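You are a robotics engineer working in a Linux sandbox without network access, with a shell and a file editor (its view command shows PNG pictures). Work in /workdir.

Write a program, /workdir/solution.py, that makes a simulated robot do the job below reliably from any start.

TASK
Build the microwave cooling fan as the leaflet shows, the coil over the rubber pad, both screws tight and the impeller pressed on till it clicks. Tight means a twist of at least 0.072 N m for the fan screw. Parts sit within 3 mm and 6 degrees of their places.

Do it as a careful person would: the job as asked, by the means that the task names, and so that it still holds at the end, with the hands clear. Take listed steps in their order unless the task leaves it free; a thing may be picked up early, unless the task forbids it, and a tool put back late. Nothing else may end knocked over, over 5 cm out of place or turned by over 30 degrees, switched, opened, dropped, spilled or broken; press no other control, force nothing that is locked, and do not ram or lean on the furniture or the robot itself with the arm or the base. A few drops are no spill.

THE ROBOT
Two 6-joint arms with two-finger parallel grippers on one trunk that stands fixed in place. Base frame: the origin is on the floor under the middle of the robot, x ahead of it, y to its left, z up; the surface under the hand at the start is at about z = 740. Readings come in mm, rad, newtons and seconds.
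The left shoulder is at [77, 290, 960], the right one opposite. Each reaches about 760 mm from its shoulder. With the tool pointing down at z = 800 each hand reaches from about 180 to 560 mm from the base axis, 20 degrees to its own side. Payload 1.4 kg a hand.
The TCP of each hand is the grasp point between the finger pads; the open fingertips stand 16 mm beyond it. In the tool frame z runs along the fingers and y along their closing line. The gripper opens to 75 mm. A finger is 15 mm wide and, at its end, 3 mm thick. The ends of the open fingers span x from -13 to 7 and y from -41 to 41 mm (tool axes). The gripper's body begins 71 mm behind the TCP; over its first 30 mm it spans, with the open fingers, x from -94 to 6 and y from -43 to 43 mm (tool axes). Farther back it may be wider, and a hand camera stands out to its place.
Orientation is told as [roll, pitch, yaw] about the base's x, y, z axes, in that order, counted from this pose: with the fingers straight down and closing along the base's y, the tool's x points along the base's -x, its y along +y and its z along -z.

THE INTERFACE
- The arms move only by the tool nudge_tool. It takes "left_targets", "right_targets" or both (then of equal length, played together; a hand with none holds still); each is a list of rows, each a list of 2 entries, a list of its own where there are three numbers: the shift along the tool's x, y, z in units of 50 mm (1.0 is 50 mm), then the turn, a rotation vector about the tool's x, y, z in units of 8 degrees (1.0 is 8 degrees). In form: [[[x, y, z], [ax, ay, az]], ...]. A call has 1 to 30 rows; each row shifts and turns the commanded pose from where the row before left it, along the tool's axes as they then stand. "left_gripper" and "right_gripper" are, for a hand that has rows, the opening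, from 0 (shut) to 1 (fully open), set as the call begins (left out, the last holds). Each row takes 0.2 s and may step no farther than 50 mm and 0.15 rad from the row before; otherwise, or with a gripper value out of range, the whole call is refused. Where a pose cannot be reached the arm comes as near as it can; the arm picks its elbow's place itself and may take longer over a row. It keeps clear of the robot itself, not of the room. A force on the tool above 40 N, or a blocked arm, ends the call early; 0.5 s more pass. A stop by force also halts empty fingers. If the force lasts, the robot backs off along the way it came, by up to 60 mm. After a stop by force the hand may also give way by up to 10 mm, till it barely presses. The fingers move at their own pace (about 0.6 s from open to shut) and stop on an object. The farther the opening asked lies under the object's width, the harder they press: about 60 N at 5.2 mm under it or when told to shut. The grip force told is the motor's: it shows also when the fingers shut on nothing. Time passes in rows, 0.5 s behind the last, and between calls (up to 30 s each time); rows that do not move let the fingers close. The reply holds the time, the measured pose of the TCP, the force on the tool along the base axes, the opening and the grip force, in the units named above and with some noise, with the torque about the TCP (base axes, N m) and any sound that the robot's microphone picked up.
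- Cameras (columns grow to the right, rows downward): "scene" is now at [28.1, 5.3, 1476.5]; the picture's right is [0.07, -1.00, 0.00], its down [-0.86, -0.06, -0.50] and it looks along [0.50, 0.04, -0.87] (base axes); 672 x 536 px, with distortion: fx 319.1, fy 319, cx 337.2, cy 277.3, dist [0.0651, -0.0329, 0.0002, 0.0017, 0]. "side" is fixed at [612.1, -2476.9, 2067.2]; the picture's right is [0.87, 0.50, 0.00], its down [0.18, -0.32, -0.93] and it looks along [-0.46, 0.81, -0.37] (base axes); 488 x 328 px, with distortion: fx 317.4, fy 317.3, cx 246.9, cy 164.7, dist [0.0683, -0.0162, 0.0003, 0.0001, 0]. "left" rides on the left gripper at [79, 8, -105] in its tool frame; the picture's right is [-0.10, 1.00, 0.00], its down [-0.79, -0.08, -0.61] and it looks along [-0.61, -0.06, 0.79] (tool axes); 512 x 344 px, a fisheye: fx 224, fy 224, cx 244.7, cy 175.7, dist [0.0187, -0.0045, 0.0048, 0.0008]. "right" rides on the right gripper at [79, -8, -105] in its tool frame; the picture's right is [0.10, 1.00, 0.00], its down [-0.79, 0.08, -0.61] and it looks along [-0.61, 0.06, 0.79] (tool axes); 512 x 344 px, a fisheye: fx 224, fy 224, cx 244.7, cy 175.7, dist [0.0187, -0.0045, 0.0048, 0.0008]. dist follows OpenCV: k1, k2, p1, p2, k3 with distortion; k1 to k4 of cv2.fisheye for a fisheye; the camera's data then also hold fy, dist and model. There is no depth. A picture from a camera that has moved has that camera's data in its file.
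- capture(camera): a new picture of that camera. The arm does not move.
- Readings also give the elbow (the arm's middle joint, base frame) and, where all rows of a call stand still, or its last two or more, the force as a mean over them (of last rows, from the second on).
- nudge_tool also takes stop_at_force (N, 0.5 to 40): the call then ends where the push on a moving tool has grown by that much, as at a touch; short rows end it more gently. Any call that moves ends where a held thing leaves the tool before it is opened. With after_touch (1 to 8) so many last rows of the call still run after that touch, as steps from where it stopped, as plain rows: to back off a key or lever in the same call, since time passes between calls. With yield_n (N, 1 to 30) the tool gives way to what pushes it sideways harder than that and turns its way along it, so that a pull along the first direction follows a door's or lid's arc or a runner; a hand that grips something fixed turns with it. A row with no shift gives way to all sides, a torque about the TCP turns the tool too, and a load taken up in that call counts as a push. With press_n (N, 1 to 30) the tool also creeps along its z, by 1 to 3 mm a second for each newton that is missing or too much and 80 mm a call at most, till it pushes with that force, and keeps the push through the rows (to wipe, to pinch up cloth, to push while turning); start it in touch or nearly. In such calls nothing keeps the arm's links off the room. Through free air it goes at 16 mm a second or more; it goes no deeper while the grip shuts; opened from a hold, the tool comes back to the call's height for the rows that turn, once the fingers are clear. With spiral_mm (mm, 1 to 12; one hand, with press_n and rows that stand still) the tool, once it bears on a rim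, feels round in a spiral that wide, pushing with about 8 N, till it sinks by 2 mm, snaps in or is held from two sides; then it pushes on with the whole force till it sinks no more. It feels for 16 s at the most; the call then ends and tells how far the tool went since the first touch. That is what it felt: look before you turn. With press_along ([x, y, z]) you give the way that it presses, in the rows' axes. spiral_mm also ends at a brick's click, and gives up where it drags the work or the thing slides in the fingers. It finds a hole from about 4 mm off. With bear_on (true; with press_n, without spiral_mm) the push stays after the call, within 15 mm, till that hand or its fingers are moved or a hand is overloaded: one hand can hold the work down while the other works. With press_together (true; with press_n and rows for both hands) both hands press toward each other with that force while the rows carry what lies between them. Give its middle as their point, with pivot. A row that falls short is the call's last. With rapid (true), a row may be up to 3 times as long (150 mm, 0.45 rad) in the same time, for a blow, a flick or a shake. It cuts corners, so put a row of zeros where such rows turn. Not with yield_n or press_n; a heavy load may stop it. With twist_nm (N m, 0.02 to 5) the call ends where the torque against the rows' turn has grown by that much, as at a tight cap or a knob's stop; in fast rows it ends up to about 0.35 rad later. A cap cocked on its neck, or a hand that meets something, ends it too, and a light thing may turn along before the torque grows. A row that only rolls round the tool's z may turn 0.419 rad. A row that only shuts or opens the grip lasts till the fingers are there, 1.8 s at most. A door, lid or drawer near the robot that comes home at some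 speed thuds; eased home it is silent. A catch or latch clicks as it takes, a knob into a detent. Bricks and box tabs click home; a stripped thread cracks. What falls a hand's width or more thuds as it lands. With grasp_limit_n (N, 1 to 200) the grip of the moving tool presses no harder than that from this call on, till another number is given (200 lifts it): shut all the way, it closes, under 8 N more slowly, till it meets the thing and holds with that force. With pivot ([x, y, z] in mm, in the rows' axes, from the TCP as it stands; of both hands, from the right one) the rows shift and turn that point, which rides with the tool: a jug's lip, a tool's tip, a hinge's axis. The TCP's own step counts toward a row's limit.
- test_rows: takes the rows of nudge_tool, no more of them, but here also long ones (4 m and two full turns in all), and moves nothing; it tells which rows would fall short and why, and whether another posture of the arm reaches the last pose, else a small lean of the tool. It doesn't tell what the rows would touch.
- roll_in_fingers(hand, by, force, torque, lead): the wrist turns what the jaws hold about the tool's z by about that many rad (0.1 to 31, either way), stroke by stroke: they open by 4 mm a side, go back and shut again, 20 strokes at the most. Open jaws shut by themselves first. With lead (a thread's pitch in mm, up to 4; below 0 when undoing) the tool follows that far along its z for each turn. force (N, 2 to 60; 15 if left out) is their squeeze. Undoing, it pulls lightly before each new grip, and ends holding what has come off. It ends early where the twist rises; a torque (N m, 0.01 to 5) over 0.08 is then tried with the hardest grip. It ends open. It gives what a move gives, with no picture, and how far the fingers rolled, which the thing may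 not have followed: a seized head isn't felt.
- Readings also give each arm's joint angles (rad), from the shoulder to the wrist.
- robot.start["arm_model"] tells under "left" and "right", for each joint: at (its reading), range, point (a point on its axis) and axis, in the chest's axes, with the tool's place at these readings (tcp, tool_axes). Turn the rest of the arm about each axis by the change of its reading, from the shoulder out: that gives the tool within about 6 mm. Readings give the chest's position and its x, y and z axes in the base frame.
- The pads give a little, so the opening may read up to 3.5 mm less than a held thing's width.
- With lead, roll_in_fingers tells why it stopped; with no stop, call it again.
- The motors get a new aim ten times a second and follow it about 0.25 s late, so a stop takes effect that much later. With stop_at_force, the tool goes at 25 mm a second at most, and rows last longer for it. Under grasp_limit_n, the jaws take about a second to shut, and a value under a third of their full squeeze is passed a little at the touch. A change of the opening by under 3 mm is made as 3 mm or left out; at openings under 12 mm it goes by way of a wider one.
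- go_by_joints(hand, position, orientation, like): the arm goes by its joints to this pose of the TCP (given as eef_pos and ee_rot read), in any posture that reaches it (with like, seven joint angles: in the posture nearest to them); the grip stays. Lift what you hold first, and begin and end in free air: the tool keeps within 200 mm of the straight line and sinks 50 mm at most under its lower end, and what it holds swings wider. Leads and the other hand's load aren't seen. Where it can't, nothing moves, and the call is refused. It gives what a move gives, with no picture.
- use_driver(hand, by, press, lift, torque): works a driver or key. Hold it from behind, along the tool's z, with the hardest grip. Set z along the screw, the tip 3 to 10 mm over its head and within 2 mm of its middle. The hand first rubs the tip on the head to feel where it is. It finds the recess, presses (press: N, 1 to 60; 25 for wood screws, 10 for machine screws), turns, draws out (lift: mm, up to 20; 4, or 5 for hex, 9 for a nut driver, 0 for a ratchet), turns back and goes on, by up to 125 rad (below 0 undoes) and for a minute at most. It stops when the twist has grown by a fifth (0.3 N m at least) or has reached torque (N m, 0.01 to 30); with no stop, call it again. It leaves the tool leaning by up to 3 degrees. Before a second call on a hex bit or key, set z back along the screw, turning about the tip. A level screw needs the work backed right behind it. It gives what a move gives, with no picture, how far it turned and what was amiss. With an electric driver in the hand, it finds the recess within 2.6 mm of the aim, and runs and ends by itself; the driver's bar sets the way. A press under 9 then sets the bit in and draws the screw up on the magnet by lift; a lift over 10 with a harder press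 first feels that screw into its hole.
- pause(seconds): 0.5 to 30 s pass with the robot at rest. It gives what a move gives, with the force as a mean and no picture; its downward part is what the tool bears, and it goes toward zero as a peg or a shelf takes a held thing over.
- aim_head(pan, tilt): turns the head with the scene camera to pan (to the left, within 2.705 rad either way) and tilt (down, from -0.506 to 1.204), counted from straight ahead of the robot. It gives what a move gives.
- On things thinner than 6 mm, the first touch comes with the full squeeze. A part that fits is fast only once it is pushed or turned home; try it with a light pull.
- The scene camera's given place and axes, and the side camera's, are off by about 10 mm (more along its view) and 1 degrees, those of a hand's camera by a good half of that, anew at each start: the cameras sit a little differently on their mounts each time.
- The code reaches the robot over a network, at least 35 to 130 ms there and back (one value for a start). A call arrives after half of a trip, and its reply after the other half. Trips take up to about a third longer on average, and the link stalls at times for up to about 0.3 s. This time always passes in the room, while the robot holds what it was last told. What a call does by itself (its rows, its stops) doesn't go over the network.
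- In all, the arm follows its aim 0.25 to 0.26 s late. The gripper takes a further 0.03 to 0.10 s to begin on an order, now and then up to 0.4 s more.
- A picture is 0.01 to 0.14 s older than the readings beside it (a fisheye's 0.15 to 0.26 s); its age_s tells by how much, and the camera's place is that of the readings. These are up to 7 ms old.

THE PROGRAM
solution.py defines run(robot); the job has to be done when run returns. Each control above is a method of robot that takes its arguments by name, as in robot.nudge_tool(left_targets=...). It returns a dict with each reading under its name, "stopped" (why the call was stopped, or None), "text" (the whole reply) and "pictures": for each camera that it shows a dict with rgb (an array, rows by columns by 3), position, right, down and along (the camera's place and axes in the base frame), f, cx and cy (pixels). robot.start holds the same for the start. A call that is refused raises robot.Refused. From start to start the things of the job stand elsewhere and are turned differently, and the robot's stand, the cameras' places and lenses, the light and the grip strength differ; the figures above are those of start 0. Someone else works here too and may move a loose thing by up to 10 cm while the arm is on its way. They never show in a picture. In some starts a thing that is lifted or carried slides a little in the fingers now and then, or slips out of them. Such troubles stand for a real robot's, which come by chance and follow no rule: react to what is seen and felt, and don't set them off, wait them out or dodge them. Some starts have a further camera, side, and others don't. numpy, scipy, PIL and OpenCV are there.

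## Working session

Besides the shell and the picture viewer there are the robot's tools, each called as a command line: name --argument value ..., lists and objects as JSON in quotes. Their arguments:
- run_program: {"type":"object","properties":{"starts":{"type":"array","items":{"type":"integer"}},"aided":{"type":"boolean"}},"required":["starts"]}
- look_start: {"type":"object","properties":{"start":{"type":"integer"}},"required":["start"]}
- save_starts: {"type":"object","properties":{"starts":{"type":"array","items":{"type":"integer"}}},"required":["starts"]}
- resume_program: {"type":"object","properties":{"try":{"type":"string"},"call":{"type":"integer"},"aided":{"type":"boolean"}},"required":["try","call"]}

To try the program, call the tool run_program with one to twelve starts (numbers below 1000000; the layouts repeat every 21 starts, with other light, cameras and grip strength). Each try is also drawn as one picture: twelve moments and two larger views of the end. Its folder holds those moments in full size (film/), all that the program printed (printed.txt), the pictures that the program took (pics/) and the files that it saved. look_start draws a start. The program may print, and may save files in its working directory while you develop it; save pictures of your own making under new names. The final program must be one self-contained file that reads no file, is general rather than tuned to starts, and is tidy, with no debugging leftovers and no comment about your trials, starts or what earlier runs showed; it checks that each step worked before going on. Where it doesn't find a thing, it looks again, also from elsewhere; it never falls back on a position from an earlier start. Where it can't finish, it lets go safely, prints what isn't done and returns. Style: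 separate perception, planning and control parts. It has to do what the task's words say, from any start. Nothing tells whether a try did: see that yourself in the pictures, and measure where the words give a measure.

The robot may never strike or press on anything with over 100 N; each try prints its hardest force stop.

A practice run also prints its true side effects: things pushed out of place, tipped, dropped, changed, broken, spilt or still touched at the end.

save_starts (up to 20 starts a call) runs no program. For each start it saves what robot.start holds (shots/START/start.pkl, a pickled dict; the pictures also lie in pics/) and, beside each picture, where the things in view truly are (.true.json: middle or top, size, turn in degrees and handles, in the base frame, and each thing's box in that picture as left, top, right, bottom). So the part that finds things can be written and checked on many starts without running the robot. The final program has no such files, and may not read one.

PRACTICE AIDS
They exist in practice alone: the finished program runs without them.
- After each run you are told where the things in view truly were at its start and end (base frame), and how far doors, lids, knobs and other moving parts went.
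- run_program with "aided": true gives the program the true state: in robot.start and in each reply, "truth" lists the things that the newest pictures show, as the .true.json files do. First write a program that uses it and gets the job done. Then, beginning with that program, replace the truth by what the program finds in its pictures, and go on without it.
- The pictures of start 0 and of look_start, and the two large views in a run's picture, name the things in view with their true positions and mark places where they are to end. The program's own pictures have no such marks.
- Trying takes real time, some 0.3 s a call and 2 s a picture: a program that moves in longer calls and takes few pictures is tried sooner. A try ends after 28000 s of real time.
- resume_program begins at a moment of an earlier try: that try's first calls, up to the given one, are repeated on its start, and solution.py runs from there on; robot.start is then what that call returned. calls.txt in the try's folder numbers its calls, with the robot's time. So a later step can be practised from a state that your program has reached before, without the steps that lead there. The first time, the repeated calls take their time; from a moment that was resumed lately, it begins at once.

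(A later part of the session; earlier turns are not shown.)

```bash
cd /workdir; cat src/30_picture.py src/35_map.py src/40_calib.py
```

```text
# ======================================================================
# Perception: pictures and edge fits
# ======================================================================

class Picture:
    """One picture of a hand's fisheye camera, with the arm's state when it was taken."""

    RIM = 246
    BORDER = 3
    TONE_STEPS = (0.02, 0.005, 0.005)

    def __init__(self, data, arm):
        self.arm, self.joints, self.opening = arm, arm.joints, arm.opening
        self._values = self._tool = None
        self.rgb = data["rgb"]
        self.size = np.array(self.rgb.shape[1::-1])
        self.focal = np.array([data["f"], data["fy"]])
        self.centre = np.array([data["cx"], data["cy"]])
        self.distortion = np.r_[np.asarray(data["dist"])[::-1], 1.0]

    @property
    def tool(self):
        if self._values is not self.arm.calibration.values:
            self._values, self._tool = self.arm.calibration.values, self.arm.calibration.tool(self.joints)
        return self._tool

    @property
    def camera(self):
        return self.tool @ self.arm.calibration.mount

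    @property
    @lru_cache(maxsize=10)
    def smooth(self):
        return cv2.GaussianBlur(self.rgb.astype(np.float32), (0, 0), 0.6)

    @property
    def coarse_rays(self):
        """The pixels of every fourth row and column, and their rays."""
        pixels = np.stack(np.meshgrid(*(np.arange(1.5, n, 4) for n in self.size)), -1)
        return pixels, self.rays(pixels)

    @cached_property
    def clear(self):
        """1 for the pixels that look past the hand, else 0."""
        (pixels, rays), mount = self.coarse_rays, self.arm.calibration.mount
        hidden = Hand.shape(round(self.opening)).hides(mount[:3, 3], apply(mount, 200 * rays.reshape(-1, 3)), 1.5)
        clear = self.inside(pixels) & ~hidden.reshape(pixels.shape[:2])
        return cv2.resize(clear.astype(np.uint8), self.size, interpolation=cv2.INTER_NEAREST)

    @property
    def logarithms(self):
        """The logarithms of each pixel's brightness, red to green and blue to green."""
        return np.log(self.smooth + 6) @ np.float32([[1 / 3, 1, 0], [1 / 3, -1, -1], [1 / 3, 0, 1]])

    @property
    def on_bench(self):
        """Which of the coarse pixels look at the table's plane within the arms' reach."""
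        camera = self.camera
        ways = self.coarse_rays[1] @ camera[:3, :3].T
        spots = camera[:3, 3] + ways * (TABLE_Z - camera[2, 3]) / np.minimum(ways[..., 2:], -1e-3)
        return (np.abs(spots[..., :2] - (480, 0)) < (260, 450)).all(-1) & (self.clear[2::4, 2::4] > 0)

    @cached_property
    def tones(self):
        """Brightness, redness and blueness against the bare table nearby, as three planes of bytes."""
        logarithms, on_bench, tint = self.logarithms, self.on_bench, self.arm.calibration.table_tint
        coarse = logarithms[2::4, 2::4]
        for _ in range(3):
            bare = (on_bench * np.exp(-(norm(coarse[..., 1:] - tint) / 0.035) ** 4)).astype(np.float32) + 1e-6
            tint = ((coarse[..., 1:] * bare[..., None]).sum((0, 1)) + 200 * tint) / (bare.sum() + 200)
        light = cv2.GaussianBlur(bare * coarse[..., 0], (0, 0), 5) + 0.01 * np.average(coarse[..., 0], weights=bare)
        light = cv2.resize(light / (cv2.GaussianBlur(bare, (0, 0), 5) + 0.01), self.size)
        return [np.clip(128.5 + (logarithms[..., channel] - table) / step, 0, 255).astype(np.uint8)
                for channel, (table, step) in enumerate(zip((light, *tint), self.TONE_STEPS))]

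    def share(self, colour):
        """How well each pixel has this colour, from 0 to 255."""
        shares = []
        for plane, (low, high), step in zip(self.tones, astuple(colour), self.TONE_STEPS):
            levels = np.arange(256) - 128
            table = np.clip(np.minimum(levels - low / step, high / step - levels) / 10 + 0.5, 0, 1)
            shares.append(cv2.LUT(plane, (255 * table).astype(np.uint8)))
        return np.minimum.reduce(shares)

    def beside(self, things):
        """1 for the pixels that show neither the hand nor these things, else 0."""
        mask, back = self.clear.copy(), inverse(self.camera)
        for thing in things:
            for corners in thing.part.shape.hulls:
                points = apply(back @ thing.frame, corners)
                if points[:, 2].min() > 0:
                    outline = cv2.convexHull(np.rint(self.project(points)).astype(np.int32))
                    cv2.polylines(cv2.fillConvexPoly(mask, outline, 0), [outline], True, 0, 3)
        return mask

    @lru_cache(maxsize=6)
    def gradient(self, blur):
        soft = cv2.GaussianBlur(self.smooth, (0, 0), blur)
        return np.stack(np.gradient(soft, axis=(1, 0)), -1)

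    def project(self, points):
        """Pixels of points given in the camera's frame."""
        off_axis = np.maximum(np.hypot(points[..., 0], points[..., 1]), 1e-9)
        angle = np.arctan2(off_axis, points[..., 2])
        scale = angle * np.polyval(self.distortion, angle ** 2) / off_axis
        return points[..., :2] * scale[..., None] * self.focal + self.centre

    def rays(self, pixels):
        """Unit directions, in the camera's frame, in which pixels look."""
        flat = (np.asarray(pixels, float) - self.centre) / self.focal
        angle = bent = np.maximum(norm(flat), 1e-9)
        for _ in range(6):
            angle = bent / np.polyval(self.distortion, angle ** 2)
        return np.concatenate([flat * (np.sin(angle) / bent)[..., None], np.cos(angle)[..., None]], -1)

    def inside(self, pixels):
        return ((pixels > self.BORDER).all(-1) & (pixels < self.size - 1 - self.BORDER).all(-1)
                & (norm(pixels - self.centre) < self.RIM))

    def find_edges(self, pixels, normals, reach):
        """How far along each normal the nearest strong edge lies, and its contrast."""
        steps = np.arange(-reach - 1, reach + 1.01, 0.5)
        lines = (pixels[:, None] + steps[:, None] * normals[:, None]).astype(np.float32)
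        profiles = cv2.remap(self.smooth, lines, None, cv2.INTER_CUBIC, borderMode=cv2.BORDER_REPLICATE)
        slopes, steps = norm(profiles[:, 2:] - profiles[:, :-2]), steps[2:-2]
        before, here, after = slopes[:, :-2], slopes[:, 1:-1], slopes[:, 2:]
        merit = np.sqrt(here) * np.exp(-(steps / reach) ** 2) * (here >= before) * (here > after)
        best = np.arange(len(pixels)), merit.argmax(1)
        bend = np.minimum(before[best] - 2 * here[best] + after[best], -1e-6)
        contrast = here[best] * (merit[best] > 0)
        return steps[best[1]] + np.clip(0.25 * (before[best] - after[best]) / bend, -0.5, 0.5), contrast


@dataclass
class Sight:
    """A shape in a picture. The camera and the screens, which may hide it, share one frame."""

    picture: Picture
    shape: Shape
    camera: np.ndarray
    screens: list = field(default_factory=list)

    def edges(self, frame):
        """The visible edge points of the shape at this pose, with their pixels and normals."""
        to_camera = inverse(self.camera) @ frame
        eye = inverse(to_camera)[:3, 3]
        points, tangents = self.shape.edges(eye)
        pixels = self.picture.project(apply(to_camera, points))
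        shown = self.picture.inside(pixels) & ~self.shape.hides(eye, points)
        for shape, place in self.screens:
            back = inverse(place)
            shown[shown] = ~shape.hides(apply(back, self.camera[:3, 3]), apply(back @ frame, points[shown]), 0.6)
        along = self.picture.project(apply(to_camera, points + 0.1 * tangents)) - pixels
        return points[shown], pixels[shown], unit(along[shown])[:, ::-1] * (1, -1)

    def linearised(self, frame, reach):
        """How the edges move with a twist of the pose, how far off they are, and their weights."""
        points, pixels, normals = self.edges(frame)
        if not len(points):
            return np.empty((0, 6)), np.empty(0), np.empty(0)
        to_camera = inverse(self.camera) @ frame
        nearby = self.picture.project(apply(to_camera, points + 0.01 * np.eye(3)[:, None]))
        slopes = ((nearby - pixels) * normals).sum(-1).T / 0.01
        offsets, contrast = self.picture.find_edges(pixels, normals, reach)
        return np.c_[slopes, np.cross(points, slopes)], offsets, contrast ** 2 / (contrast ** 2 + 30)


@dataclass
class Fit:
    frame: np.ndarray
    covariance: np.ndarray
    quality: float
    count: int


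def fit_pose(sights, frame, doubt, reaches=(4, 3, 2, 2, 1.5, 1.5), expected=None):
    """Moves a shape onto its edges. The doubt is the covariance of its twist away from the expected pose."""
    expected = frame if expected is None else expected
    prior = np.linalg.inv(doubt)
    for reach in reaches:
        slopes, offsets, strength = map(np.concatenate, zip(*(s.linearised(frame, reach) for s in sights)))
        drift, step = to_twist(inverse(expected) @ frame), np.zeros(6)
        for tolerance in np.maximum(0.35, reach * np.array([0.5, 0.3, 0.22, 0.17])):
            weights = strength / (1 + ((offsets - slopes @ step) / tolerance) ** 2) ** 2 / (3 * tolerance ** 2)
            information = slopes.T @ (slopes * weights[:, None]) + prior
            step = np.linalg.solve(information, slopes.T @ (weights * offsets) - prior @ drift)
        frame = frame @ from_twist(step)
    agreement = strength * np.exp(-((offsets - slopes @ step) / 0.8) ** 2)
    return Fit(frame, np.linalg.inv(information), agreement.sum() / max(len(agreement), 8), len(agreement))


def scan(sight, frame, steps, blur=1.2):
    """How well the shape's edges lie on the picture's for each shift (in the camera's parent axes)."""
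    points, _, normals = sight.edges(frame)
    if len(points) < 8:
        return np.zeros(len(steps))
    chosen = slice(None, None, 1 + len(points) // 160)
    back = inverse(sight.camera)
    spots = apply(back @ frame, points[chosen]) + (steps @ back[:3, :3].T)[:, None]
    pixels = np.clip(np.rint(sight.picture.project(spots)).astype(int), 0, sight.picture.size - 1)
    across = np.einsum("spcd,pd->spc", sight.picture.gradient(blur)[pixels[..., 1], pixels[..., 0]], normals[chosen])
    contrast = norm(across) * blur
    return (contrast / (contrast + 6)).mean(1)


def locate(sights, frame, steps, doubt, turns=(np.eye(4),), reaches=(3, 2, 2, 1.5, 1.5)):
    """Fits a shape, beginning at whichever of the shifts and turns suits the pictures best."""
    starts = [frame @ turned for turned in turns]
    blur = 1.2 if len(steps) < 2 or norm(steps[1] - steps[0]) < 1.6 else 1.8
    scores = np.array([sum(scan(sight, start, steps, blur) for sight in sights) for start in starts])
    which, step = np.unravel_index(scores.argmax(), scores.shape)
    return fit_pose(sights, moved(starts[which], steps[step]), doubt, reaches)

# ======================================================================
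# Perception: the bench from above
# ======================================================================

class Chart:
    """A grid of cells over the bench; rows run along x and columns along y."""

    CELL = 2.0

    def __init__(self, low, high):
        self.corner = np.array(low, float)
        self.size = tuple(4 * np.ceil((np.array(high) - low) / self.CELL / 4).astype(int))

    def cells(self, points):
        index = np.clip(((points[..., :2] - self.corner) / self.CELL).astype(int), 0, np.array(self.size) - 1)
        return index[..., 0], index[..., 1]

    def centres(self, stride=1):
        axes = [(np.arange(n // stride) + 0.5) * stride * self.CELL for n in self.size]
        return np.stack(np.meshgrid(*axes, indexing="ij"), -1) + self.corner

    def lay(self, picture, layers, height):
        """A picture's layers laid onto a level plane above the table, and how sharply it sees each cell."""
        coarse = self.centres(4)
        points = np.dstack([coarse, np.full(coarse.shape[:2], TABLE_Z + height)])
        camera = picture.camera
        pixels = cv2.resize(picture.project(apply(inverse(camera), points)).astype(np.float32), self.size[::-1])
        sharpness = (camera[2, 3] - TABLE_Z - height) * 300 ** 2 / norm(points - camera[:3, 3]) ** 3
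        return (cv2.remap(layers, pixels, None, cv2.INTER_LINEAR),
                cv2.resize(np.clip(sharpness, 0, 2).astype(np.float32), self.size[::-1]))

    def fuse(self, pictures, masks, colour, height):
        """How well each cell has a colour, the sharper pictures counting more; and how well it is seen."""
        total, weight = np.zeros(self.size, np.float32), np.zeros(self.size, np.float32)
        for picture, mask in zip(pictures, masks):
            laid, sharpness = self.lay(picture, cv2.merge([picture.share(colour) * mask, 255 * mask]), height)
            sharpness *= sharpness / 255
            total += laid[..., 0] * sharpness
            weight += laid[..., 1] * sharpness
        return total / (weight + 1e-4), weight

    @classmethod
    def around(cls, point, reach):
        return cls(point[:2] - reach, point[:2] + reach)

    @classmethod
    def disc(cls, radius):
        offsets = np.arange(-(radius // cls.CELL), radius // cls.CELL + 1) * cls.CELL
        return (np.hypot(offsets, offsets[:, None]) <= radius).astype(np.uint8)

    @classmethod
    def footprint(cls, points, reach):
        """The cells under these points, in a square of cells whose middle is the origin."""
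        half = int(reach / cls.CELL) + 1
        out = np.zeros((2 * half + 1, 2 * half + 1), np.float32)
        out[tuple(np.rint(points[:, :2] / cls.CELL).astype(int).T + half)] = 1
        return out


BENCH = Chart((120, -600), (840, 600))


def search(part, rest, pictures, masks, chart, count, yaws=None):
    """The likeliest poses of a part, with their scores: its colours should show within a rim of bare table."""
    layers = [chart.fuse(pictures, masks, patch.colour, patch.height) for patch in part.patches]
    bare, seen = chart.fuse(pictures, masks, BARE, part.patches[0].height)
    free = np.where(seen > 1e-3, bare, 0.6).astype(np.float32)
    if yaws is None:
        period = part.period if lean(rest) < 1 else 2 * np.pi
        yaws = np.arange(0, period, np.clip(6 / part.shape.ball[1], 0.12, 0.4)) if period else [0.0]
    skin, reach = part.shape.skin, norm(apply(rest, part.shape.skin)[:, :2]).max() + 10
    scores = np.ones((len(yaws), *chart.size), np.float32)
    for score, yaw in zip(scores, yaws):
        points = apply(turn(2, yaw) @ rest, skin)
        for patch, (layer, _) in zip(part.patches, layers):
            inside = chart.footprint(points[(skin[:, 1] > patch.ys[0]) & (skin[:, 1] < patch.ys[1])], reach)
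            score *= mean_under(layer, inside) ** (1 / len(layers))
        whole = chart.footprint(points, reach)
        score *= mean_under(free, cv2.dilate(whole, chart.disc(9)) - cv2.dilate(whole, chart.disc(3))) ** min(2, 35 / reach)
    best, centres, found = scores.max(0), chart.centres(), []
    for _ in range(count):
        cell = np.unravel_index(best.argmax(), best.shape)
        found.append((best[cell], planar(*centres[cell], yaws[scores[:, cell[0], cell[1]].argmax()]) @ rest))
        best[norm(centres - centres[cell]) < max(13, 0.7 * part.shape.ball[1])] = -1
    return found


def mean_under(layer, cells):
    return np.maximum(cv2.filter2D(layer, -1, cells / cells.sum(), borderType=cv2.BORDER_CONSTANT), 0)


def map_clutter(pictures, things):
    """The heights of whatever else stands on the bench, and the cells that are bare table."""
    masks = [picture.beside(things) for picture in pictures]
    bare, seen = BENCH.fuse(pictures, masks, BARE, 1)
    bare = opened(bare > 0.5, 4)
    outline = max(cv2.findContours(opened(bare, 16), cv2.RETR_EXTERNAL, cv2.CHAIN_APPROX_SIMPLE)[0], key=cv2.contourArea)
    top = cv2.erode(cv2.fillConvexPoly(np.zeros_like(bare), cv2.convexHull(outline), 1), BENCH.disc(6))
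    heights, standing = np.zeros(BENCH.size, np.float32), (top > bare) & (seen > 1e-4)
    for level, ceiling in ((3, 11), (11, 20), (20, 32)):
        open_air, seen = BENCH.fuse(pictures, masks, BARE, level)
        heights[standing & (open_air < 0.3) & (seen > 1e-4)] = TABLE_Z + ceiling
    heights = cv2.morphologyEx(heights, cv2.MORPH_OPEN, np.ones((2, 2), np.uint8))
    wooden = cv2.dilate(opened(BENCH.fuse(pictures, masks, WOOD, 10)[0] > 0.4, 4), BENCH.disc(6)) > 0
    heights[wooden] = np.minimum(heights[wooden], TABLE_Z + 19)
    heights[find_leaflet(pictures, bare, top, things)] = TABLE_Z + 300
    return heights, bare * top > 0


def find_leaflet(pictures, bare, top, things):
    """The cells that the leaflet stands on or hides: the wide pale stretch nearest to the first thing."""
    covered = 1 - bare
    for thing in things:
        covered[norm(BENCH.centres() - thing.middle[:2]) < thing.radius] = 0
    pale = cv2.blur(BENCH.fuse(pictures, [picture.clear for picture in pictures], GREY, 1)[0], (25, 25)) > 0.4
    core = (depth_inside(covered) > 58) & (top > 0) & pale
    if core.any():
        labels = cv2.connectedComponents(core.astype(np.uint8))[1]
        core = labels == labels[core][norm(BENCH.centres()[core] - things[0].middle[:2]).argmin()]
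    return (depth_inside(~core) < 100) & (opened(covered, 10) > 0)


def opened(cells, radius):
    return cv2.morphologyEx(cells.astype(np.uint8), cv2.MORPH_OPEN, Chart.disc(radius))


def depth_inside(cells):
    """How far (mm) each cell lies inside a region."""
    return Chart.CELL * cv2.distanceTransform(cells.astype(np.uint8), cv2.DIST_L2, 5)

# ======================================================================
# Perception: calibration
# ======================================================================

class Calibration:
    """Where the hand and its camera truly are for given readings."""

    OFFSET, FLEX, HAND, ROOT = slice(0, 6), slice(6, 12), slice(12, 18), slice(18, 24)
    USUAL = np.r_[np.zeros(6), 0, 0.0006, 0.001, 0.010, 0.015, 0, np.zeros(12)]
    SPREAD = np.r_[0.03, 0.02, 0.02, 0.04, 0.03, 0.06, 1e-6, 4e-4, 4e-4, 0.004, 0.004, 1e-6,
                   0.8, 0.6, 0.6, 0.004, 0.007, 0.004, 1.0, 1.0, 3.0, 0.004, 0.007, 1e-6]
    JOINT_NOISE = 0.0013

    def __init__(self, kinematics, mount):
        self.kinematics, self.mount = kinematics, mount
        self.values = self.USUAL.copy()
        self.table_tint = None

    def _trunk(self, values):
        return shift(*self.kinematics.root) @ from_twist(values[self.ROOT]) @ shift(*-self.kinematics.root)

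    def tool(self, q, values=None, torques=None):
        v = self.values if values is None else values
        torques = self.kinematics.gravity_torques(q) if torques is None else torques
        flange = self.kinematics.forward(q + v[self.OFFSET] + v[self.FLEX] * torques)
        return self._trunk(v) @ flange @ from_twist(v[self.HAND])

    def joints(self, tools):
        """The readings that bring the hand to these poses, and their margins from the limits."""
        v = self.values
        q, _ = self.kinematics.solve(inverse(self._trunk(v)) @ tools @ inverse(from_twist(v[self.HAND])))
        read = q - v[self.OFFSET] - v[self.FLEX] * self.kinematics.gravity_torques(q)
        return read, self.kinematics.margin(read)

    def find_mount(self, pictures):
        """Places the camera on the hand by the outlines of the fingers."""
        sights = [Sight(p, Hand.shape(round(p.opening, 1)), self.mount) for p in pictures]
        steps = lattice(1.5, 16, 13, 20)
        best = steps[sum(scan(s, np.eye(4), steps) for s in sights).argmax()]
        fit = fit_pose(sights, shift(*best), spread(6, 0.006), expected=np.eye(4))
        if fit.quality < 0.5:
            raise Failed("the hand's camera does not show the fingers clearly")
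        self.mount = inverse(fit.frame) @ self.mount

    def find_tint(self, pictures):
        """Takes the commonest tint on the bench for the table's, as this camera shows it."""
        tints = np.vstack([p.logarithms[2::4, 2::4, 1:][p.on_bench] for p in pictures])
        counts, *edges = np.histogram2d(*tints.T, bins=np.arange(-0.7, 0.7, 0.01))
        peak = np.unravel_index(cv2.GaussianBlur(counts, (0, 0), 1.2).argmax(), counts.shape)
        self.table_tint = edges[0][list(peak)] + 0.005


@dataclass
class Sighting:
    """A thing's pose in a camera's frame, and the covariance of that pose."""

    picture: Picture
    thing: Thing
    seen: np.ndarray
    covariance: np.ndarray


def calibrate(sightings):
    """Fits the arms' errors, and the places of the sighted things on the table, to the sightings."""
    things = list(dict.fromkeys(s.thing for s in sightings))
    calibrations = list(dict.fromkeys(s.picture.arm.calibration for s in sightings))
    frames, count = np.array([thing.frame for thing in things]), 3 * len(things)

    def misfit_of(calibration):
        group = [s for s in sightings if s.picture.arm.calibration is calibration]
        index = [things.index(s.thing) for s in group]
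        joints = np.array([s.picture.joints for s in group])
        torques = calibration.kinematics.gravity_torques(joints)
        seen = calibration.mount @ np.array([s.seen for s in group])
        jacobians = calibration.kinematics.jacobian(joints, frames[index, :3, 3]) * Calibration.JOINT_NOISE
        local = np.array([np.kron(np.eye(2), frame[:3, :3].T) for frame in frames[index]]) @ jacobians
        noise = np.array([s.covariance for s in group]) + local @ local.swapaxes(1, 2) + spread(0.3, 0.003)
        whiten = np.linalg.inv(np.linalg.cholesky(noise))

        def misfit(scaled, places):
            tools = calibration.tool(joints, Calibration.USUAL + scaled * Calibration.SPREAD, torques)
            error = inverse(places[index]) @ tools @ seen
            return (whiten @ np.c_[error[:, :3, 3], rotation_vector(error[:, :3, :3])][..., None]).ravel()
        return misfit

    def places_of(x):
        steps = x[:count].reshape(-1, 3)
        places = turn(2, steps[:, 2] / 100) @ frames
        places[:, :3, 3] = frames[:, :3, 3] + steps * (1, 1, 0)
        return places

    def residuals(x):
        places = places_of(x)
        errors = np.concatenate([f(scaled, places) for f, scaled in zip(misfits, np.split(x[count:], len(misfits)))])
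        return np.r_[errors / (1 + (errors / 2.5) ** 2) ** 0.3, x[:count] / 100, x[count:]]

    misfits = [misfit_of(calibration) for calibration in calibrations]
    start = np.r_[np.zeros(count), np.concatenate([(c.values - c.USUAL) / c.SPREAD for c in calibrations])]
    solution = least_squares(residuals, start, method="lm", max_nfev=10 * len(start), ftol=1e-3).x
    for calibration, scaled in zip(calibrations, np.split(solution[count:], len(calibrations))):
        calibration.values = Calibration.USUAL + scaled * Calibration.SPREAD
    for thing, place in zip(things, places_of(solution)):
        thing.frame = place
```

```bash
cd /workdir; cat src/45_bench.py
```

```text
# ======================================================================
# Perception: what stands where
# ======================================================================

class Bench:
    """What is known of the bench: the base with what is built on it, the loose parts and all else."""

    SEARCH_ORDER = (STATOR, IMPELLER, BLUE_BRIDGE, ROTOR, FLAT_BRIDGE, COLLAR, SPACER, GROMMET, SCREW)
    LANDMARKS = (BLUE_BRIDGE, FLAT_BRIDGE, COLLAR, SPACER, GROMMET)
    LEAST_SCORE = 0.1

    def __init__(self):
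        self.base = None
        self.built = []
        self.loose = []
        self.vacated = []
        self.clutter = np.zeros(BENCH.size, np.float32)
        self.bare = np.zeros(BENCH.size, bool)

    @property
    def assembly(self):
        return [self.base] + [Thing(thing.part, self.base.frame @ thing.frame) for thing in self.built]

    @property
    def things(self):
        return self.assembly + self.loose

    def relief(self, without=None, lenient=False):
        """What the hands must clear. Lenient: whatever unknown lies close round the thing left out is taken as low."""
        clutter = self.clutter.copy()
        if lenient:
            clutter[(norm(BENCH.centres() - without.middle[:2]) < without.radius + 25) & (clutter < TABLE_Z + 100)] = 0
        return Relief([thing for thing in self.things if thing is not without], clutter, without)

    def entry(self, slot):
        """Where a part's origin meets its guide as that truly stands, in the base's frame."""
        point = apply(slot.frame, (slot.entry - slot.seat) * UP)
        for thing, its_slot in zip(self.built, LEAFLET):
            if thing.part is slot.guide:
                return apply(thing.frame @ inverse(its_slot.frame), point)
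        return point

    def missing(self, part):
        """How many parts of this kind are neither built in nor known on the bench."""
        return sum(slot.part is part for slot in LEAFLET) - sum(thing.part is part for thing in self.things)

    def sight(self, picture, thing, held=None):
        """A thing in a picture, with the hand and whatever else may hide it."""
        camera = picture.camera
        screens = [(Hand.shape(round(picture.opening)), picture.tool)]
        way = thing.middle - camera[:3, 3]
        for other in self.things + [held] * (held is not None):
            offset = other.middle - camera[:3, 3]
            aside = norm(offset - way * np.clip(offset @ way / (way @ way), 0, 1))
            if aside < thing.radius + other.radius and (other.part is not thing.part or norm(offset - way) > 8):
                screens.append((other.part.shape, other.frame))
        return Sight(picture, thing.part.shape, camera, screens)

    def best_sights(self, pictures, thing, count):
        """The sights that show most of a thing, and from nearest."""
        distances = [norm(picture.camera[:3, 3] - thing.middle) for picture in pictures]
        sights = [(self.sight(picture, thing), d) for picture, d in zip(pictures, distances) if d < 560]
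        shown = np.array([len(sight.edges(thing.frame)[0]) for sight, _ in sights])
        merits = shown / np.array([d for _, d in sights]) ** 2
        return [sights[i][0] for i in np.argsort(-merits)[:count] if shown[i] > max(0.5 * shown.max(), 12)]

    def find_base(self, pictures):
        """Finds the base in pictures of arms that are not calibrated yet, and calibrates them by it."""
        half_turn = np.arange(0, np.pi, 0.1)
        rough = search(BASE, BASE.rest, pictures, [p.clear for p in pictures], BENCH, 1, half_turn[::3])[0][1]
        self.base, near, fits = Thing(BASE, rough), Chart.around(rough[:3, 3], 145), []
        for sight in self.best_sights(pictures, self.base, 9):
            frame = search(BASE, BASE.rest, [sight.picture], [sight.picture.clear], near, 1, half_turn)[0][1]
            way = unit(frame[:3, 3] - sight.camera[:3, 3])
            steps = np.vstack([lattice(2.5, 8, 8, 0) + depth * way for depth in (-20, 0, 20)])
            fit = max((locate([sight], frame @ turn(2, flip), steps, spread(10, 0.06), turn(2, [-0.05, 0, 0.05]),
                              (6, 5, 4, 3, 2, 2, 1.5, 1.5)) for flip in (0, np.pi)), key=lambda fit: fit.quality)
            if fit.quality > 0.6:
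                fits.append((sight, fit))
        if not fits:
            raise Failed("the fan's base is not to be seen")
        best = max(fits, key=lambda pair: pair[1].quality * np.sqrt(pair[1].count))[1].frame
        self.base.frame = planar(*best[:2, 3], heading(best))
        calibrate([Sighting(sight.picture, self.base, inverse(sight.camera) @ fit.frame, fit.covariance)
                   for sight, fit in fits if abs(wrap(heading(fit.frame) - heading(best))) < 0.5])

    def refine(self, pictures, reach):
        """Calibrates the arms by the base and by the small flat parts, each sought this far from its place."""
        sightings = []
        for sight in self.best_sights(pictures, self.base, 20):
            fit = locate([sight], self.base.frame, lattice(2, reach, reach, 0), spread(8, 0.04), reaches=(5, 4, 3, 2, 1.5, 1.5))
            if fit.quality > 0.58:
                sightings.append(Sighting(sight.picture, self.base, inverse(sight.camera) @ fit.frame, 1.5 * fit.covariance))
        for thing in [thing for thing in self.loose if thing.part in self.LANDMARKS]:
            for sight in self.best_sights(pictures, thing, 7):
                fit = locate([sight], thing.frame, lattice(1.5, 5, 5, 0), spread((4, 4, 0.1), (1e-3, 1e-3, 0.05)))
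                way = inverse(fit.frame) @ sight.camera[:, 3]
                covariance = spread(0.003 * norm(way), 1.0)
                covariance[:3, :3] += 0.01 * np.outer(way[:3], way[:3])
                if fit.quality > 0.5:
                    sightings.append(Sighting(sight.picture, thing, inverse(sight.camera) @ fit.frame, covariance))
        if sightings:
            calibrate(sightings)

    def find(self, part, pictures, chart=BENCH, rests=None, ignored=()):
        """Adds those of the missing parts of a kind that the pictures show."""
        masks = [picture.beside([*self.things, *ignored]) for picture in pictures]
        rated = []
        for rest in rests or [part.rest]:
            for score, frame in search(part, rest, pictures, masks, chart, self.missing(part) + 5):
                thing = Thing(part, frame)
                sights = self.best_sights(pictures, thing, 4) if score > self.LEAST_SCORE else []
                if sights:
                    quality = self.settle(thing, sights)
                    rated.append((0.5 * score + quality, thing))
                    DBG.append((part.name,score,quality,thing)) #DBG
        for merit, thing in sorted(rated, key=lambda pair: -pair[0]):
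            if merit > 0.58 and self.missing(part) and all(norm(thing.middle - other.middle) > 9 for other in self.things):
                self.loose.append(thing)

    @staticmethod
    def settle(thing, sights):
        """Fits a thing that lies on the table to its sights. Returns how well they show it, each by itself."""
        tilt = 0.12 if thing.part is STATOR else 1e-3
        swing = 4 / thing.radius * (thing.part.period > 0 or lean(thing.frame) > 1)
        turns = thing.swung(np.unique(np.array([-0.7, 0, 0.7]) * swing))
        doubt = spread((3, 3, 0.5 + 30 * tilt), (tilt, tilt, swing + 1e-3), thing.upright)
        steps = lattice(2, 8, 8, 4) + 2 * UP if thing.part is STATOR else lattice(1.5, 5, 5, 0)
        thing.frame = locate(sights, thing.frame, steps, doubt, turns, (4, 3, 3, 2, 2, 1.5)).frame
        return np.mean([fit_pose([sight], thing.frame, spread(1.5, 1e-3), (3, 2, 1.5)).quality for sight in sights])

    def survey(self, pictures):
        """Finds the missing parts, and maps what else stands about."""
        for part in self.SEARCH_ORDER:
            if self.missing(part):
                self.find(part, pictures)
        self.clutter, self.bare = map_clutter(pictures, self.things)

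    def remove(self, thing):
        """Notes that a loose thing is no longer where it was."""
        self.loose.remove(thing)
        self.vacated.append(Thing(thing.part, thing.frame))
        self.bare |= norm(BENCH.centres() - thing.middle[:2]) < thing.radius + 6

    def resight(self, thing, picture, reach=9.0):
        """A loose thing's pose by a close picture, or None if it is not there."""
        lying, large = lean(thing.frame) > 1, thing.radius > 20
        tilt = 0.05 if thing.part is STATOR else 0.012 if large else 1e-3
        swing = 0.3 if lying else 0.1 * (thing.part.period > 0)
        angles = HEADINGS if lying and reach > 5 else np.unique(swing * np.arange(-2, 3) / 2)
        doubt = spread((4, 4, 3 if large else 0.5), (tilt, tilt, swing + 1e-3), thing.upright)
        sight, steps = self.sight(picture, thing), lattice(1.0, reach, reach, 0)
        fits = [locate([sight], thing.frame, steps, doubt, thing.swung(half)) for half in np.array_split(angles, 1 + 3 * (len(angles) > 5))]
        fit = max(fits, key=lambda fit: fit.quality)
        colour = colour_shown(sight, Thing(thing.part, fit.frame))
        seen('resight '+thing.part.name, sight, fit, thing.frame, 'colour %.2f'%colour, [round(f.quality,2) for f in fits]) #DBG
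        return fit.frame if fit.quality > 0.45 and colour > 0.3 else None

    def sight_base(self, picture, held=None):
        """The base's pose as this picture shows it, with the arm's error at that posture; or None."""
        sight = self.sight(picture, self.base, held)
        fit = locate([sight], self.base.frame, lattice(1.5, 6, 6, 0), spread(4, 0.02), reaches=(5, 4, 3, 2, 2, 1.5, 1.5))
        seen('base', sight, fit, self.base.frame) #DBG
        if fit.quality < 0.55 or fit.count < 40:
            return None
        self.base.frame = planar(*fit.frame[:2, 3], heading(fit.frame))
        return fit.frame

    def sight_built(self, picture, base, thing, held=None):
        """Follows a built part within its play. Returns the fit and how much of the part's colour shows."""
        frame = base @ thing.frame
        sight = self.sight(picture, Thing(thing.part, frame), held)
        play = spread(0.1, (0.012, 0.012, 1e-3)) if thing.part is ROTOR else spread((0.3, 0.3, 0.3), (1e-3, 1e-3, 0.02))
        leans = [from_twist(np.r_[0, 0, 0, step, 0]) for step in lattice(0.015, 0.031, 0.031)] if thing.part is ROTOR else [np.eye(4)]
        fit = locate([sight], frame, np.zeros((1, 3)), play, leans)
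        colour = colour_shown(sight, Thing(thing.part, fit.frame))
        seen('built '+thing.part.name, sight, fit, frame, 'colour %.2f'%colour) #DBG
        if fit.quality > 0.5:
            thing.frame = inverse(base) @ fit.frame
        return fit, colour


def colour_shown(sight, thing):
    """How much of a thing's visible skin has one of its colours."""
    picture, shape = sight.picture, thing.part.shape
    points = shape.skin[::1 + len(shape.skin) // 1500]
    points = points[~shape.hides(apply(inverse(thing.frame), sight.camera[:3, 3]), points, -1.1)]
    pixels = picture.project(apply(inverse(sight.camera) @ thing.frame, points))
    columns, rows = np.rint(pixels[picture.inside(pixels)]).astype(int).T
    shares = np.maximum.reduce([picture.share(patch.colour) for patch in thing.part.patches])[rows, columns]
    clear = picture.clear[rows, columns]
    return (shares * clear / 255).sum() / (clear.sum() + 5)


@dataclass(eq=False)
class Load:
    """A part in a hand, with its pose in the tool's frame."""

    part: Part
    grip: Grip
    in_hand: np.ndarray

    def __post_init__(self):
        """The pads centre the part and square it up."""
        axes, closing = self.in_hand[:3, :3], np.array([0.0, 1.0, 0.0])
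        across = unit(closing - axes[1, 2] * axes[:, 2]) if self.grip.axis is None else axes[:, self.grip.axis]
        point = apply(self.in_hand, self.grip.point)
        squaring = rotation(np.cross(across * np.sign(across[1]), closing))
        self.in_hand = pose(squaring, point * (1, 0, 1)) @ shift(*-point) @ self.in_hand

    @property
    def least_opening(self):
        """An opening under which the pads cannot be holding the part."""
        return max(2.0, 0.7 * self.grip.width - 3)

    def at(self, tool):
        return Thing(self.part, tool @ self.in_hand)

    @property
    def points(self):
        skin = self.part.shape.skin
        return apply(self.in_hand, skin[::1 + len(skin) // 400])

    def resight(self, picture):
        """Follows the part where it has slid or swung between the pads."""
        sight = Sight(picture, self.part.shape, picture.arm.calibration.mount, [(Hand.shape(round(picture.opening, 1)), np.eye(4))])
        down = unit(-picture.tool[2, :3] * (1, 0, 1))
        axes = self.in_hand[:3, :3].T @ np.c_[np.cross((0, 1, 0), down), (0, 1, 0), down]
        doubt = spread((0.4, 0.2, 1.2), (0.008, 0.04, 0.008), pose(axes, self.grip.point))
        swings = pose(axes, self.grip.point) @ turn(1, np.arange(-2, 3) * 0.07) @ inverse(pose(axes, self.grip.point))
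        fit = fit_pose([sight], self.in_hand, doubt, (3, 2, 2, 1.5, 1.5))
        slid = locate([sight], self.in_hand, np.arange(-2, 9)[:, None] * down, doubt, swings)
        best = slid if slid.quality > fit.quality + 0.05 else fit
        seen('held '+self.part.name, sight, best, self.in_hand, 'slid' if best is slid else '', best.frame[:3,3]) #DBG
        self.in_hand = best.frame
```

```bash
cd /workdir; cat src/50_plan.py
```

```text
# ======================================================================
# Planning: free space
# ======================================================================

class Relief:
    """The heights of all that stands on the bench, to keep the hands clear of it."""

    # Grades of clearance: the room (mm) round the fingers and round the hand's casing.
    GRADES = ((1.5, 5.0), (3.0, 8.0), (5.0, 12.0), (8.0, 16.0))
    PENALTY = np.array([np.inf, 3.0, 1.2, 0.3, 0.0])

    def __init__(self, things, clutter, vacated=None):
        self.heights = clutter.copy()
        for thing in things:
            points = apply(thing.frame, thing.part.shape.skin)
            np.maximum.at(self.heights, BENCH.cells(points), points[:, 2].astype(np.float32))
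        if vacated is not None:
            footprint = np.zeros(BENCH.size, np.uint8)
            cells = BENCH.cells(apply(vacated.frame, vacated.part.shape.skin))
            footprint[cells] = 1
            self.heights[footprint > 0] = 0

    @lru_cache(maxsize=12)
    def widened(self, room):
        return cv2.dilate(self.heights, BENCH.disc(room + 0.6))

    def clears(self, points, room):
        return (points[..., 2] > self.widened(room)[BENCH.cells(points)] + room / 4).all(-1)

    def grade(self, tools, opening):
        """From 0, where the hand would hit something, to 4, where it has ample room."""
        fingers, casing = apply(tools, Hand.finger_points(round(opening))), apply(tools, Hand.casing_points())
        above = casing[..., 2].min(-1) - TABLE_Z
        grades = sum(self.clears(fingers, near) & self.clears(casing, far) & (above > far) for near, far in self.GRADES)
        return grades * clear_of_trunk(casing)


def clear_of_trunk(points):
    return (points[..., 0] > np.where(np.abs(points[..., 1]) < 380, 112, 60)).all(-1)


SHOULDER = np.eye(6)[1]
FOLDED = (-0.14, 2.06, 1.12, np.pi / 2, 0.0)


def joint_line(start, end):
    return np.linspace(start, end, 3 + int(np.abs(end - start).max() / 0.05))


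def straight(calibration, start, end):
    """Joint angles along a straight line of the hand, or None where it is out of reach."""
    twist = to_twist(inverse(start) @ end)
    shares = np.linspace(0, 1, 3 + int(max(norm(twist[:3]), 300 * norm(twist[3:])) / 8))
    path, margins = calibration.joints(np.array([blend(start, end, share) for share in shares]))
    return path if margins.min() > 0.01 else None


def plan_transit(calibration, relief, start, end, opening, load=None):
    """A way from one posture to another that keeps the hand, and the points of its load, over everything."""
    def is_free(path, grade, room):
        tools = calibration.tool(path)
        points = apply(tools, Hand.finger_points(round(opening))[::9] if load is None else load.points)
        return (calibration.kinematics.margin(path).min() > 0.01 and relief.grade(tools, opening).min() >= grade
                and relief.clears(points, room).all() and points[..., 2].min() > TABLE_Z + room)

    lifts = sorted(itertools.product((0.0, 0.08, 0.16, 0.28, 0.45), repeat=2), key=sum)
    folded = [np.r_[np.clip(q[0], -0.9, 0.9), FOLDED] for q in (start, end)]
    for (grade, room), detour in itertools.product(((4, 14.0), (2, 8.0), (1, 2.0)), ([], folded)):
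        for first, second in lifts:
            stops = [start, start - first * SHOULDER, *detour, end - second * SHOULDER, end]
            up, *across, down = (joint_line(*pair) for pair in zip(stops, stops[1:]))
            if is_free(np.vstack(across), grade, room) and (grade == 1 or is_free(np.vstack([up[1:], down[:-1]]), 1, 2.0)):
                return np.vstack([up, *across, down])
    raise Failed("there is no free way for the arm")


def plan_view(arm, target, relief, distance, earlier=()):
    """A posture in which the camera looks at the target, as unlike the earlier postures as may be; or None."""
    tools = (turn(2, HEADINGS)[:, None] @ turn(1, np.arange(-1.0, 0.4, 0.15)) @ TOOL_DOWN).reshape(-1, 4, 4)
    sight = unit(np.array([-0.2, 0.0, 1.0]))
    tools[:, :3, 3] = target - apply(tools, arm.calibration.mount[:3, 3] + distance * sight)
    joints, margins = arm.calibration.joints(tools)
    costs = 2 + 2 * (tools[:, 2, :3] @ sight) + 0.1 * norm(joints - arm.joints) + 0.03 / np.maximum(margins, 0.01)
    if len(earlier):
        costs -= np.minimum(norm((joints[:, None] - earlier) * (2, 1, 1, 1, 1, 0.5)).min(1), 1.5)
    usable = (margins > 0.08) & (Hand.lowest(tools, Hand.FULL_OPENING) > TABLE_Z + 35)
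    if usable.any():
        usable[usable] = relief.grade(moved(tools[usable], -20 * UP), Hand.FULL_OPENING) == 4
    return joints[usable][costs[usable].argmin()] if usable.any() else None


# ======================================================================
# Planning: grasps
# ======================================================================

@dataclass
class Grasp:
    """How a hand takes a thing: the thing's pose in the tool's frame, and how wide the fingers come."""

    arm: object
    thing: Thing
    grip: Grip
    in_hand: np.ndarray
    on_table: bool = False
    askew: float = 0.0
    opening: float = 0.0
    cost: float = 0.0

    @property
    def tool(self):
        return self.thing.frame @ inverse(self.in_hand)


@dataclass
class Transfer:
    """A grasp and the pose to which it brings the thing: into its slot, or to a better place on the table."""

    grasp: Grasp
    goal: np.ndarray
    cost: float
    relay: bool = False


PITCHES = np.r_[-0.8, -0.76, np.arange(-0.7, 0.75, 0.1)]
PICK_HOVER = 32.0
PLACE_HOVER = 24.0
RELEASE_ROOM = 7.0
HANDY_SPOT = np.array([340.0, 0.0])


def closing_lines(frame, grip):
    if grip.axis is not None:
        lines = frame[:3, grip.axis] * np.array([[1], [-1]])
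    elif abs(frame[2, 2]) > 0.9:
        lines = np.c_[np.cos(HEADINGS), np.sin(HEADINGS)] @ frame[:3, :2].T
    else:
        lines = unit(np.cross(UP, frame[:3, 2])) * np.array([[1], [-1]])
    return lines[np.abs(lines[:, 2]) < 0.45]


def list_grasps(arm, thing, rough):
    grasps = []
    for grip in thing.part.grips:
        for askew, line in itertools.product(lattice(0.25, grip.swivel * rough)[:, 0], closing_lines(thing.frame, grip)):
            line = apply(turn(2, askew), line)
            down = unit(line * line[2] - UP)
            point = thing.middle if askew else apply(thing.frame, grip.point)
            tools = pose(np.c_[np.cross(line, down), line, down], point) @ turn(1, PITCHES) @ shift(*-Hand.PAD)
            depths = TABLE_Z - Hand.lowest(tools, grip.width)
            grasps += [Grasp(arm, thing, grip, inverse(moved(tool, depth * UP * (depth > -2))) @ thing.frame, depth > -2, askew)
                       for tool, depth in zip(tools, depths)]
    return grasps


def posture_cost(arm, tools, rise):
    """What speaks against these poses of the hand, each with the line above it; infinite if out of reach."""
    joints, margins = arm.calibration.joints(tools)
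    margins = np.minimum(margins, arm.calibration.joints(moved(tools, rise * UP))[1])
    tilt = np.arccos(np.clip(-tools[..., 2, 2], -1, 1))
    return np.where(margins > 0.025, 0.04 / np.maximum(margins, 0.025) + tilt ** 2, np.inf), joints


def usable_grasps(arm, thing, relief, rough=False):
    """The grasps that this arm reaches, each with the opening that leaves most room."""
    usable = []
    for (grip, askew), group in itertools.groupby(list_grasps(arm, thing, rough), lambda grasp: (grasp.grip, grasp.askew)):
        grasps = list(group)
        tools = thing.frame @ inverse(np.array([grasp.in_hand for grasp in grasps]))
        costs = posture_cost(arm, tools, PICK_HOVER)[0] + grip.cost + abs(askew)
        near = np.flatnonzero(np.isfinite(costs))
        if len(near):
            openings = np.minimum(grip.width + np.array([22, 15, 10]) + 20 * min(abs(askew), 0.6), Hand.FULL_OPENING)
            penalties = np.array([Relief.PENALTY[relief.grade(moved(tools[near], 2 * UP), opening)] for opening in openings])
            usable += [replace(grasps[i], opening=openings[each.argmin()], cost=costs[i] + each.min())
                       for i, each in zip(near, penalties.T) if np.isfinite(each.min())]
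    return usable


def plan_transfer(grasps, goals, relief, rise, goal_costs=0.0, precise=False):
    """The best pair of a grasp, all being by one arm, and a goal pose of the thing; or None."""
    if not grasps:
        return None
    tools = goals @ inverse(np.array([grasp.in_hand for grasp in grasps]))[:, None]
    costs, joints = posture_cost(grasps[0].arm, tools, rise)
    costs += np.array([grasp.cost for grasp in grasps])[:, None] + goal_costs
    costs += 0.6 * precise * np.cos(joints[..., 5]) ** 2
    widths = np.array([grasp.grip.width for grasp in grasps])
    best = Transfer(None, None, np.inf)
    order = np.argsort(costs, axis=None)[:3000]
    for batch in np.array_split(order, 1 + len(order) // 100):
        rows, columns = np.unravel_index(batch, costs.shape)
        totals = costs[rows, columns]
        if not totals[0] < best.cost:
            break
        for width in set(widths[rows[np.isfinite(totals)]]):
            same = (widths[rows] == width) & np.isfinite(totals)
            opening = min(width + RELEASE_ROOM, Hand.FULL_OPENING)
            totals[same] += Relief.PENALTY[relief.grade(moved(tools[rows[same], columns[same]], 4 * UP), opening)]
        k = totals.argmin()
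        if totals[k] < best.cost:
            best = Transfer(grasps[rows[k]], goals[columns[k]], totals[k])
    return best if best.grasp else None


def plan_fitting(grasps, slot, base, relief):
    """The best way to bring a thing straight into its slot, or None."""
    angles = np.arange(0, 2 * np.pi - 0.01, slot.part.period) if slot.part.keyed else HEADINGS
    return plan_transfer(grasps, base @ slot.frame @ turn(2, angles), relief, slot.entry - slot.seat + PLACE_HOVER, precise=True)


def free_spots(bench, relief, radius, count):
    """Roomy places on the bare table that both arms reach well."""
    centres = BENCH.centres()
    room = depth_inside(bench.bare & (relief.heights == 0)) - radius
    costs = norm(centres - HANDY_SPOT) / 120 - np.minimum(room, 45) / 15 + 100 * (room < 12)
    spots = []
    for _ in range(count):
        spots.append(centres[np.unravel_index(costs.argmin(), costs.shape)])
        costs[norm(centres - spots[-1]) < 110] = np.inf
    return spots


def plan_relay(grasp_sets, arms, bench, relief, slot):
    """The best way to set a thing down where it is easier to bring into its slot, or None."""
    part, goals, goal_costs = slot.part, [], []
    is_round = not part.keyed and lean(part.rest) < 1
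    for spot in free_spots(bench, relief, part.shape.ball[1], 2):
        for index, yaw in enumerate(HEADINGS):
            thing = Thing(part, planar(0, 0, yaw) @ part.rest)
            thing.frame = moved(thing.frame, np.r_[spot - thing.middle[:2], 0])
            if index == 0 or not is_round:
                onward = cheapest(plan_fitting(usable_grasps(arm, thing, relief), slot, bench.base.frame, relief) for arm in arms)
            goals.append(thing.frame)
            goal_costs.append(onward.cost if onward else 12.0)
    best = cheapest(plan_transfer(grasps, np.array(goals), relief, PICK_HOVER, np.array(goal_costs)) for grasps in grasp_sets)
    return best and replace(best, relay=True, cost=0.5 * best.cost + 1.5)


def plan_fetch(arms, bench, slot):
    """The best next move toward filling a slot, or None."""
    things, options = [thing for thing in bench.loose if thing.part is slot.part], []
    for lenient, relay in itertools.product((False, True), repeat=2):
        for thing in things:
            relief = bench.relief(thing, lenient)
            sets = [usable_grasps(arm, thing, relief, rough=relay) for arm in arms]
            best = (plan_relay(sets, arms, bench, relief, slot) if relay and any(sets) else
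                    cheapest(plan_fitting(grasps, slot, bench.base.frame, relief) for grasps in sets))
            options.append(best and replace(best, cost=best.cost + lenient))
        if cheapest(options) and cheapest(options).cost < 2.2 + 1.5 * relay + lenient:
            break
    return cheapest(options)


def cheapest(transfers):
    return min(filter(None, transfers), key=lambda transfer: transfer.cost, default=None)


def least_seen(arm, bench, pictures):
    """The place on this arm's side of the bench where one more picture adds most."""
    centres = BENCH.centres()
    sharpness = np.sqrt(BENCH.fuse(pictures, [picture.clear for picture in pictures], BARE, 1)[1])
    table = (cv2.blur(bench.bare.astype(np.float32), (41, 41)) > 0.4) & (norm(centres - bench.base.middle[:2]) < 440)
    own = table & (centres[..., 1] * np.sign(arm.kinematics.root[1]) > -20)
    gain = cv2.blur(own * np.maximum(1 - sharpness, 0) ** 2, (111, 111))
    gain[~own | (norm(centres - arm.kinematics.root[:2]) > 640)] = 0
    return np.r_[centres[np.unravel_index(gain.argmax(), gain.shape)], TABLE_Z]
```

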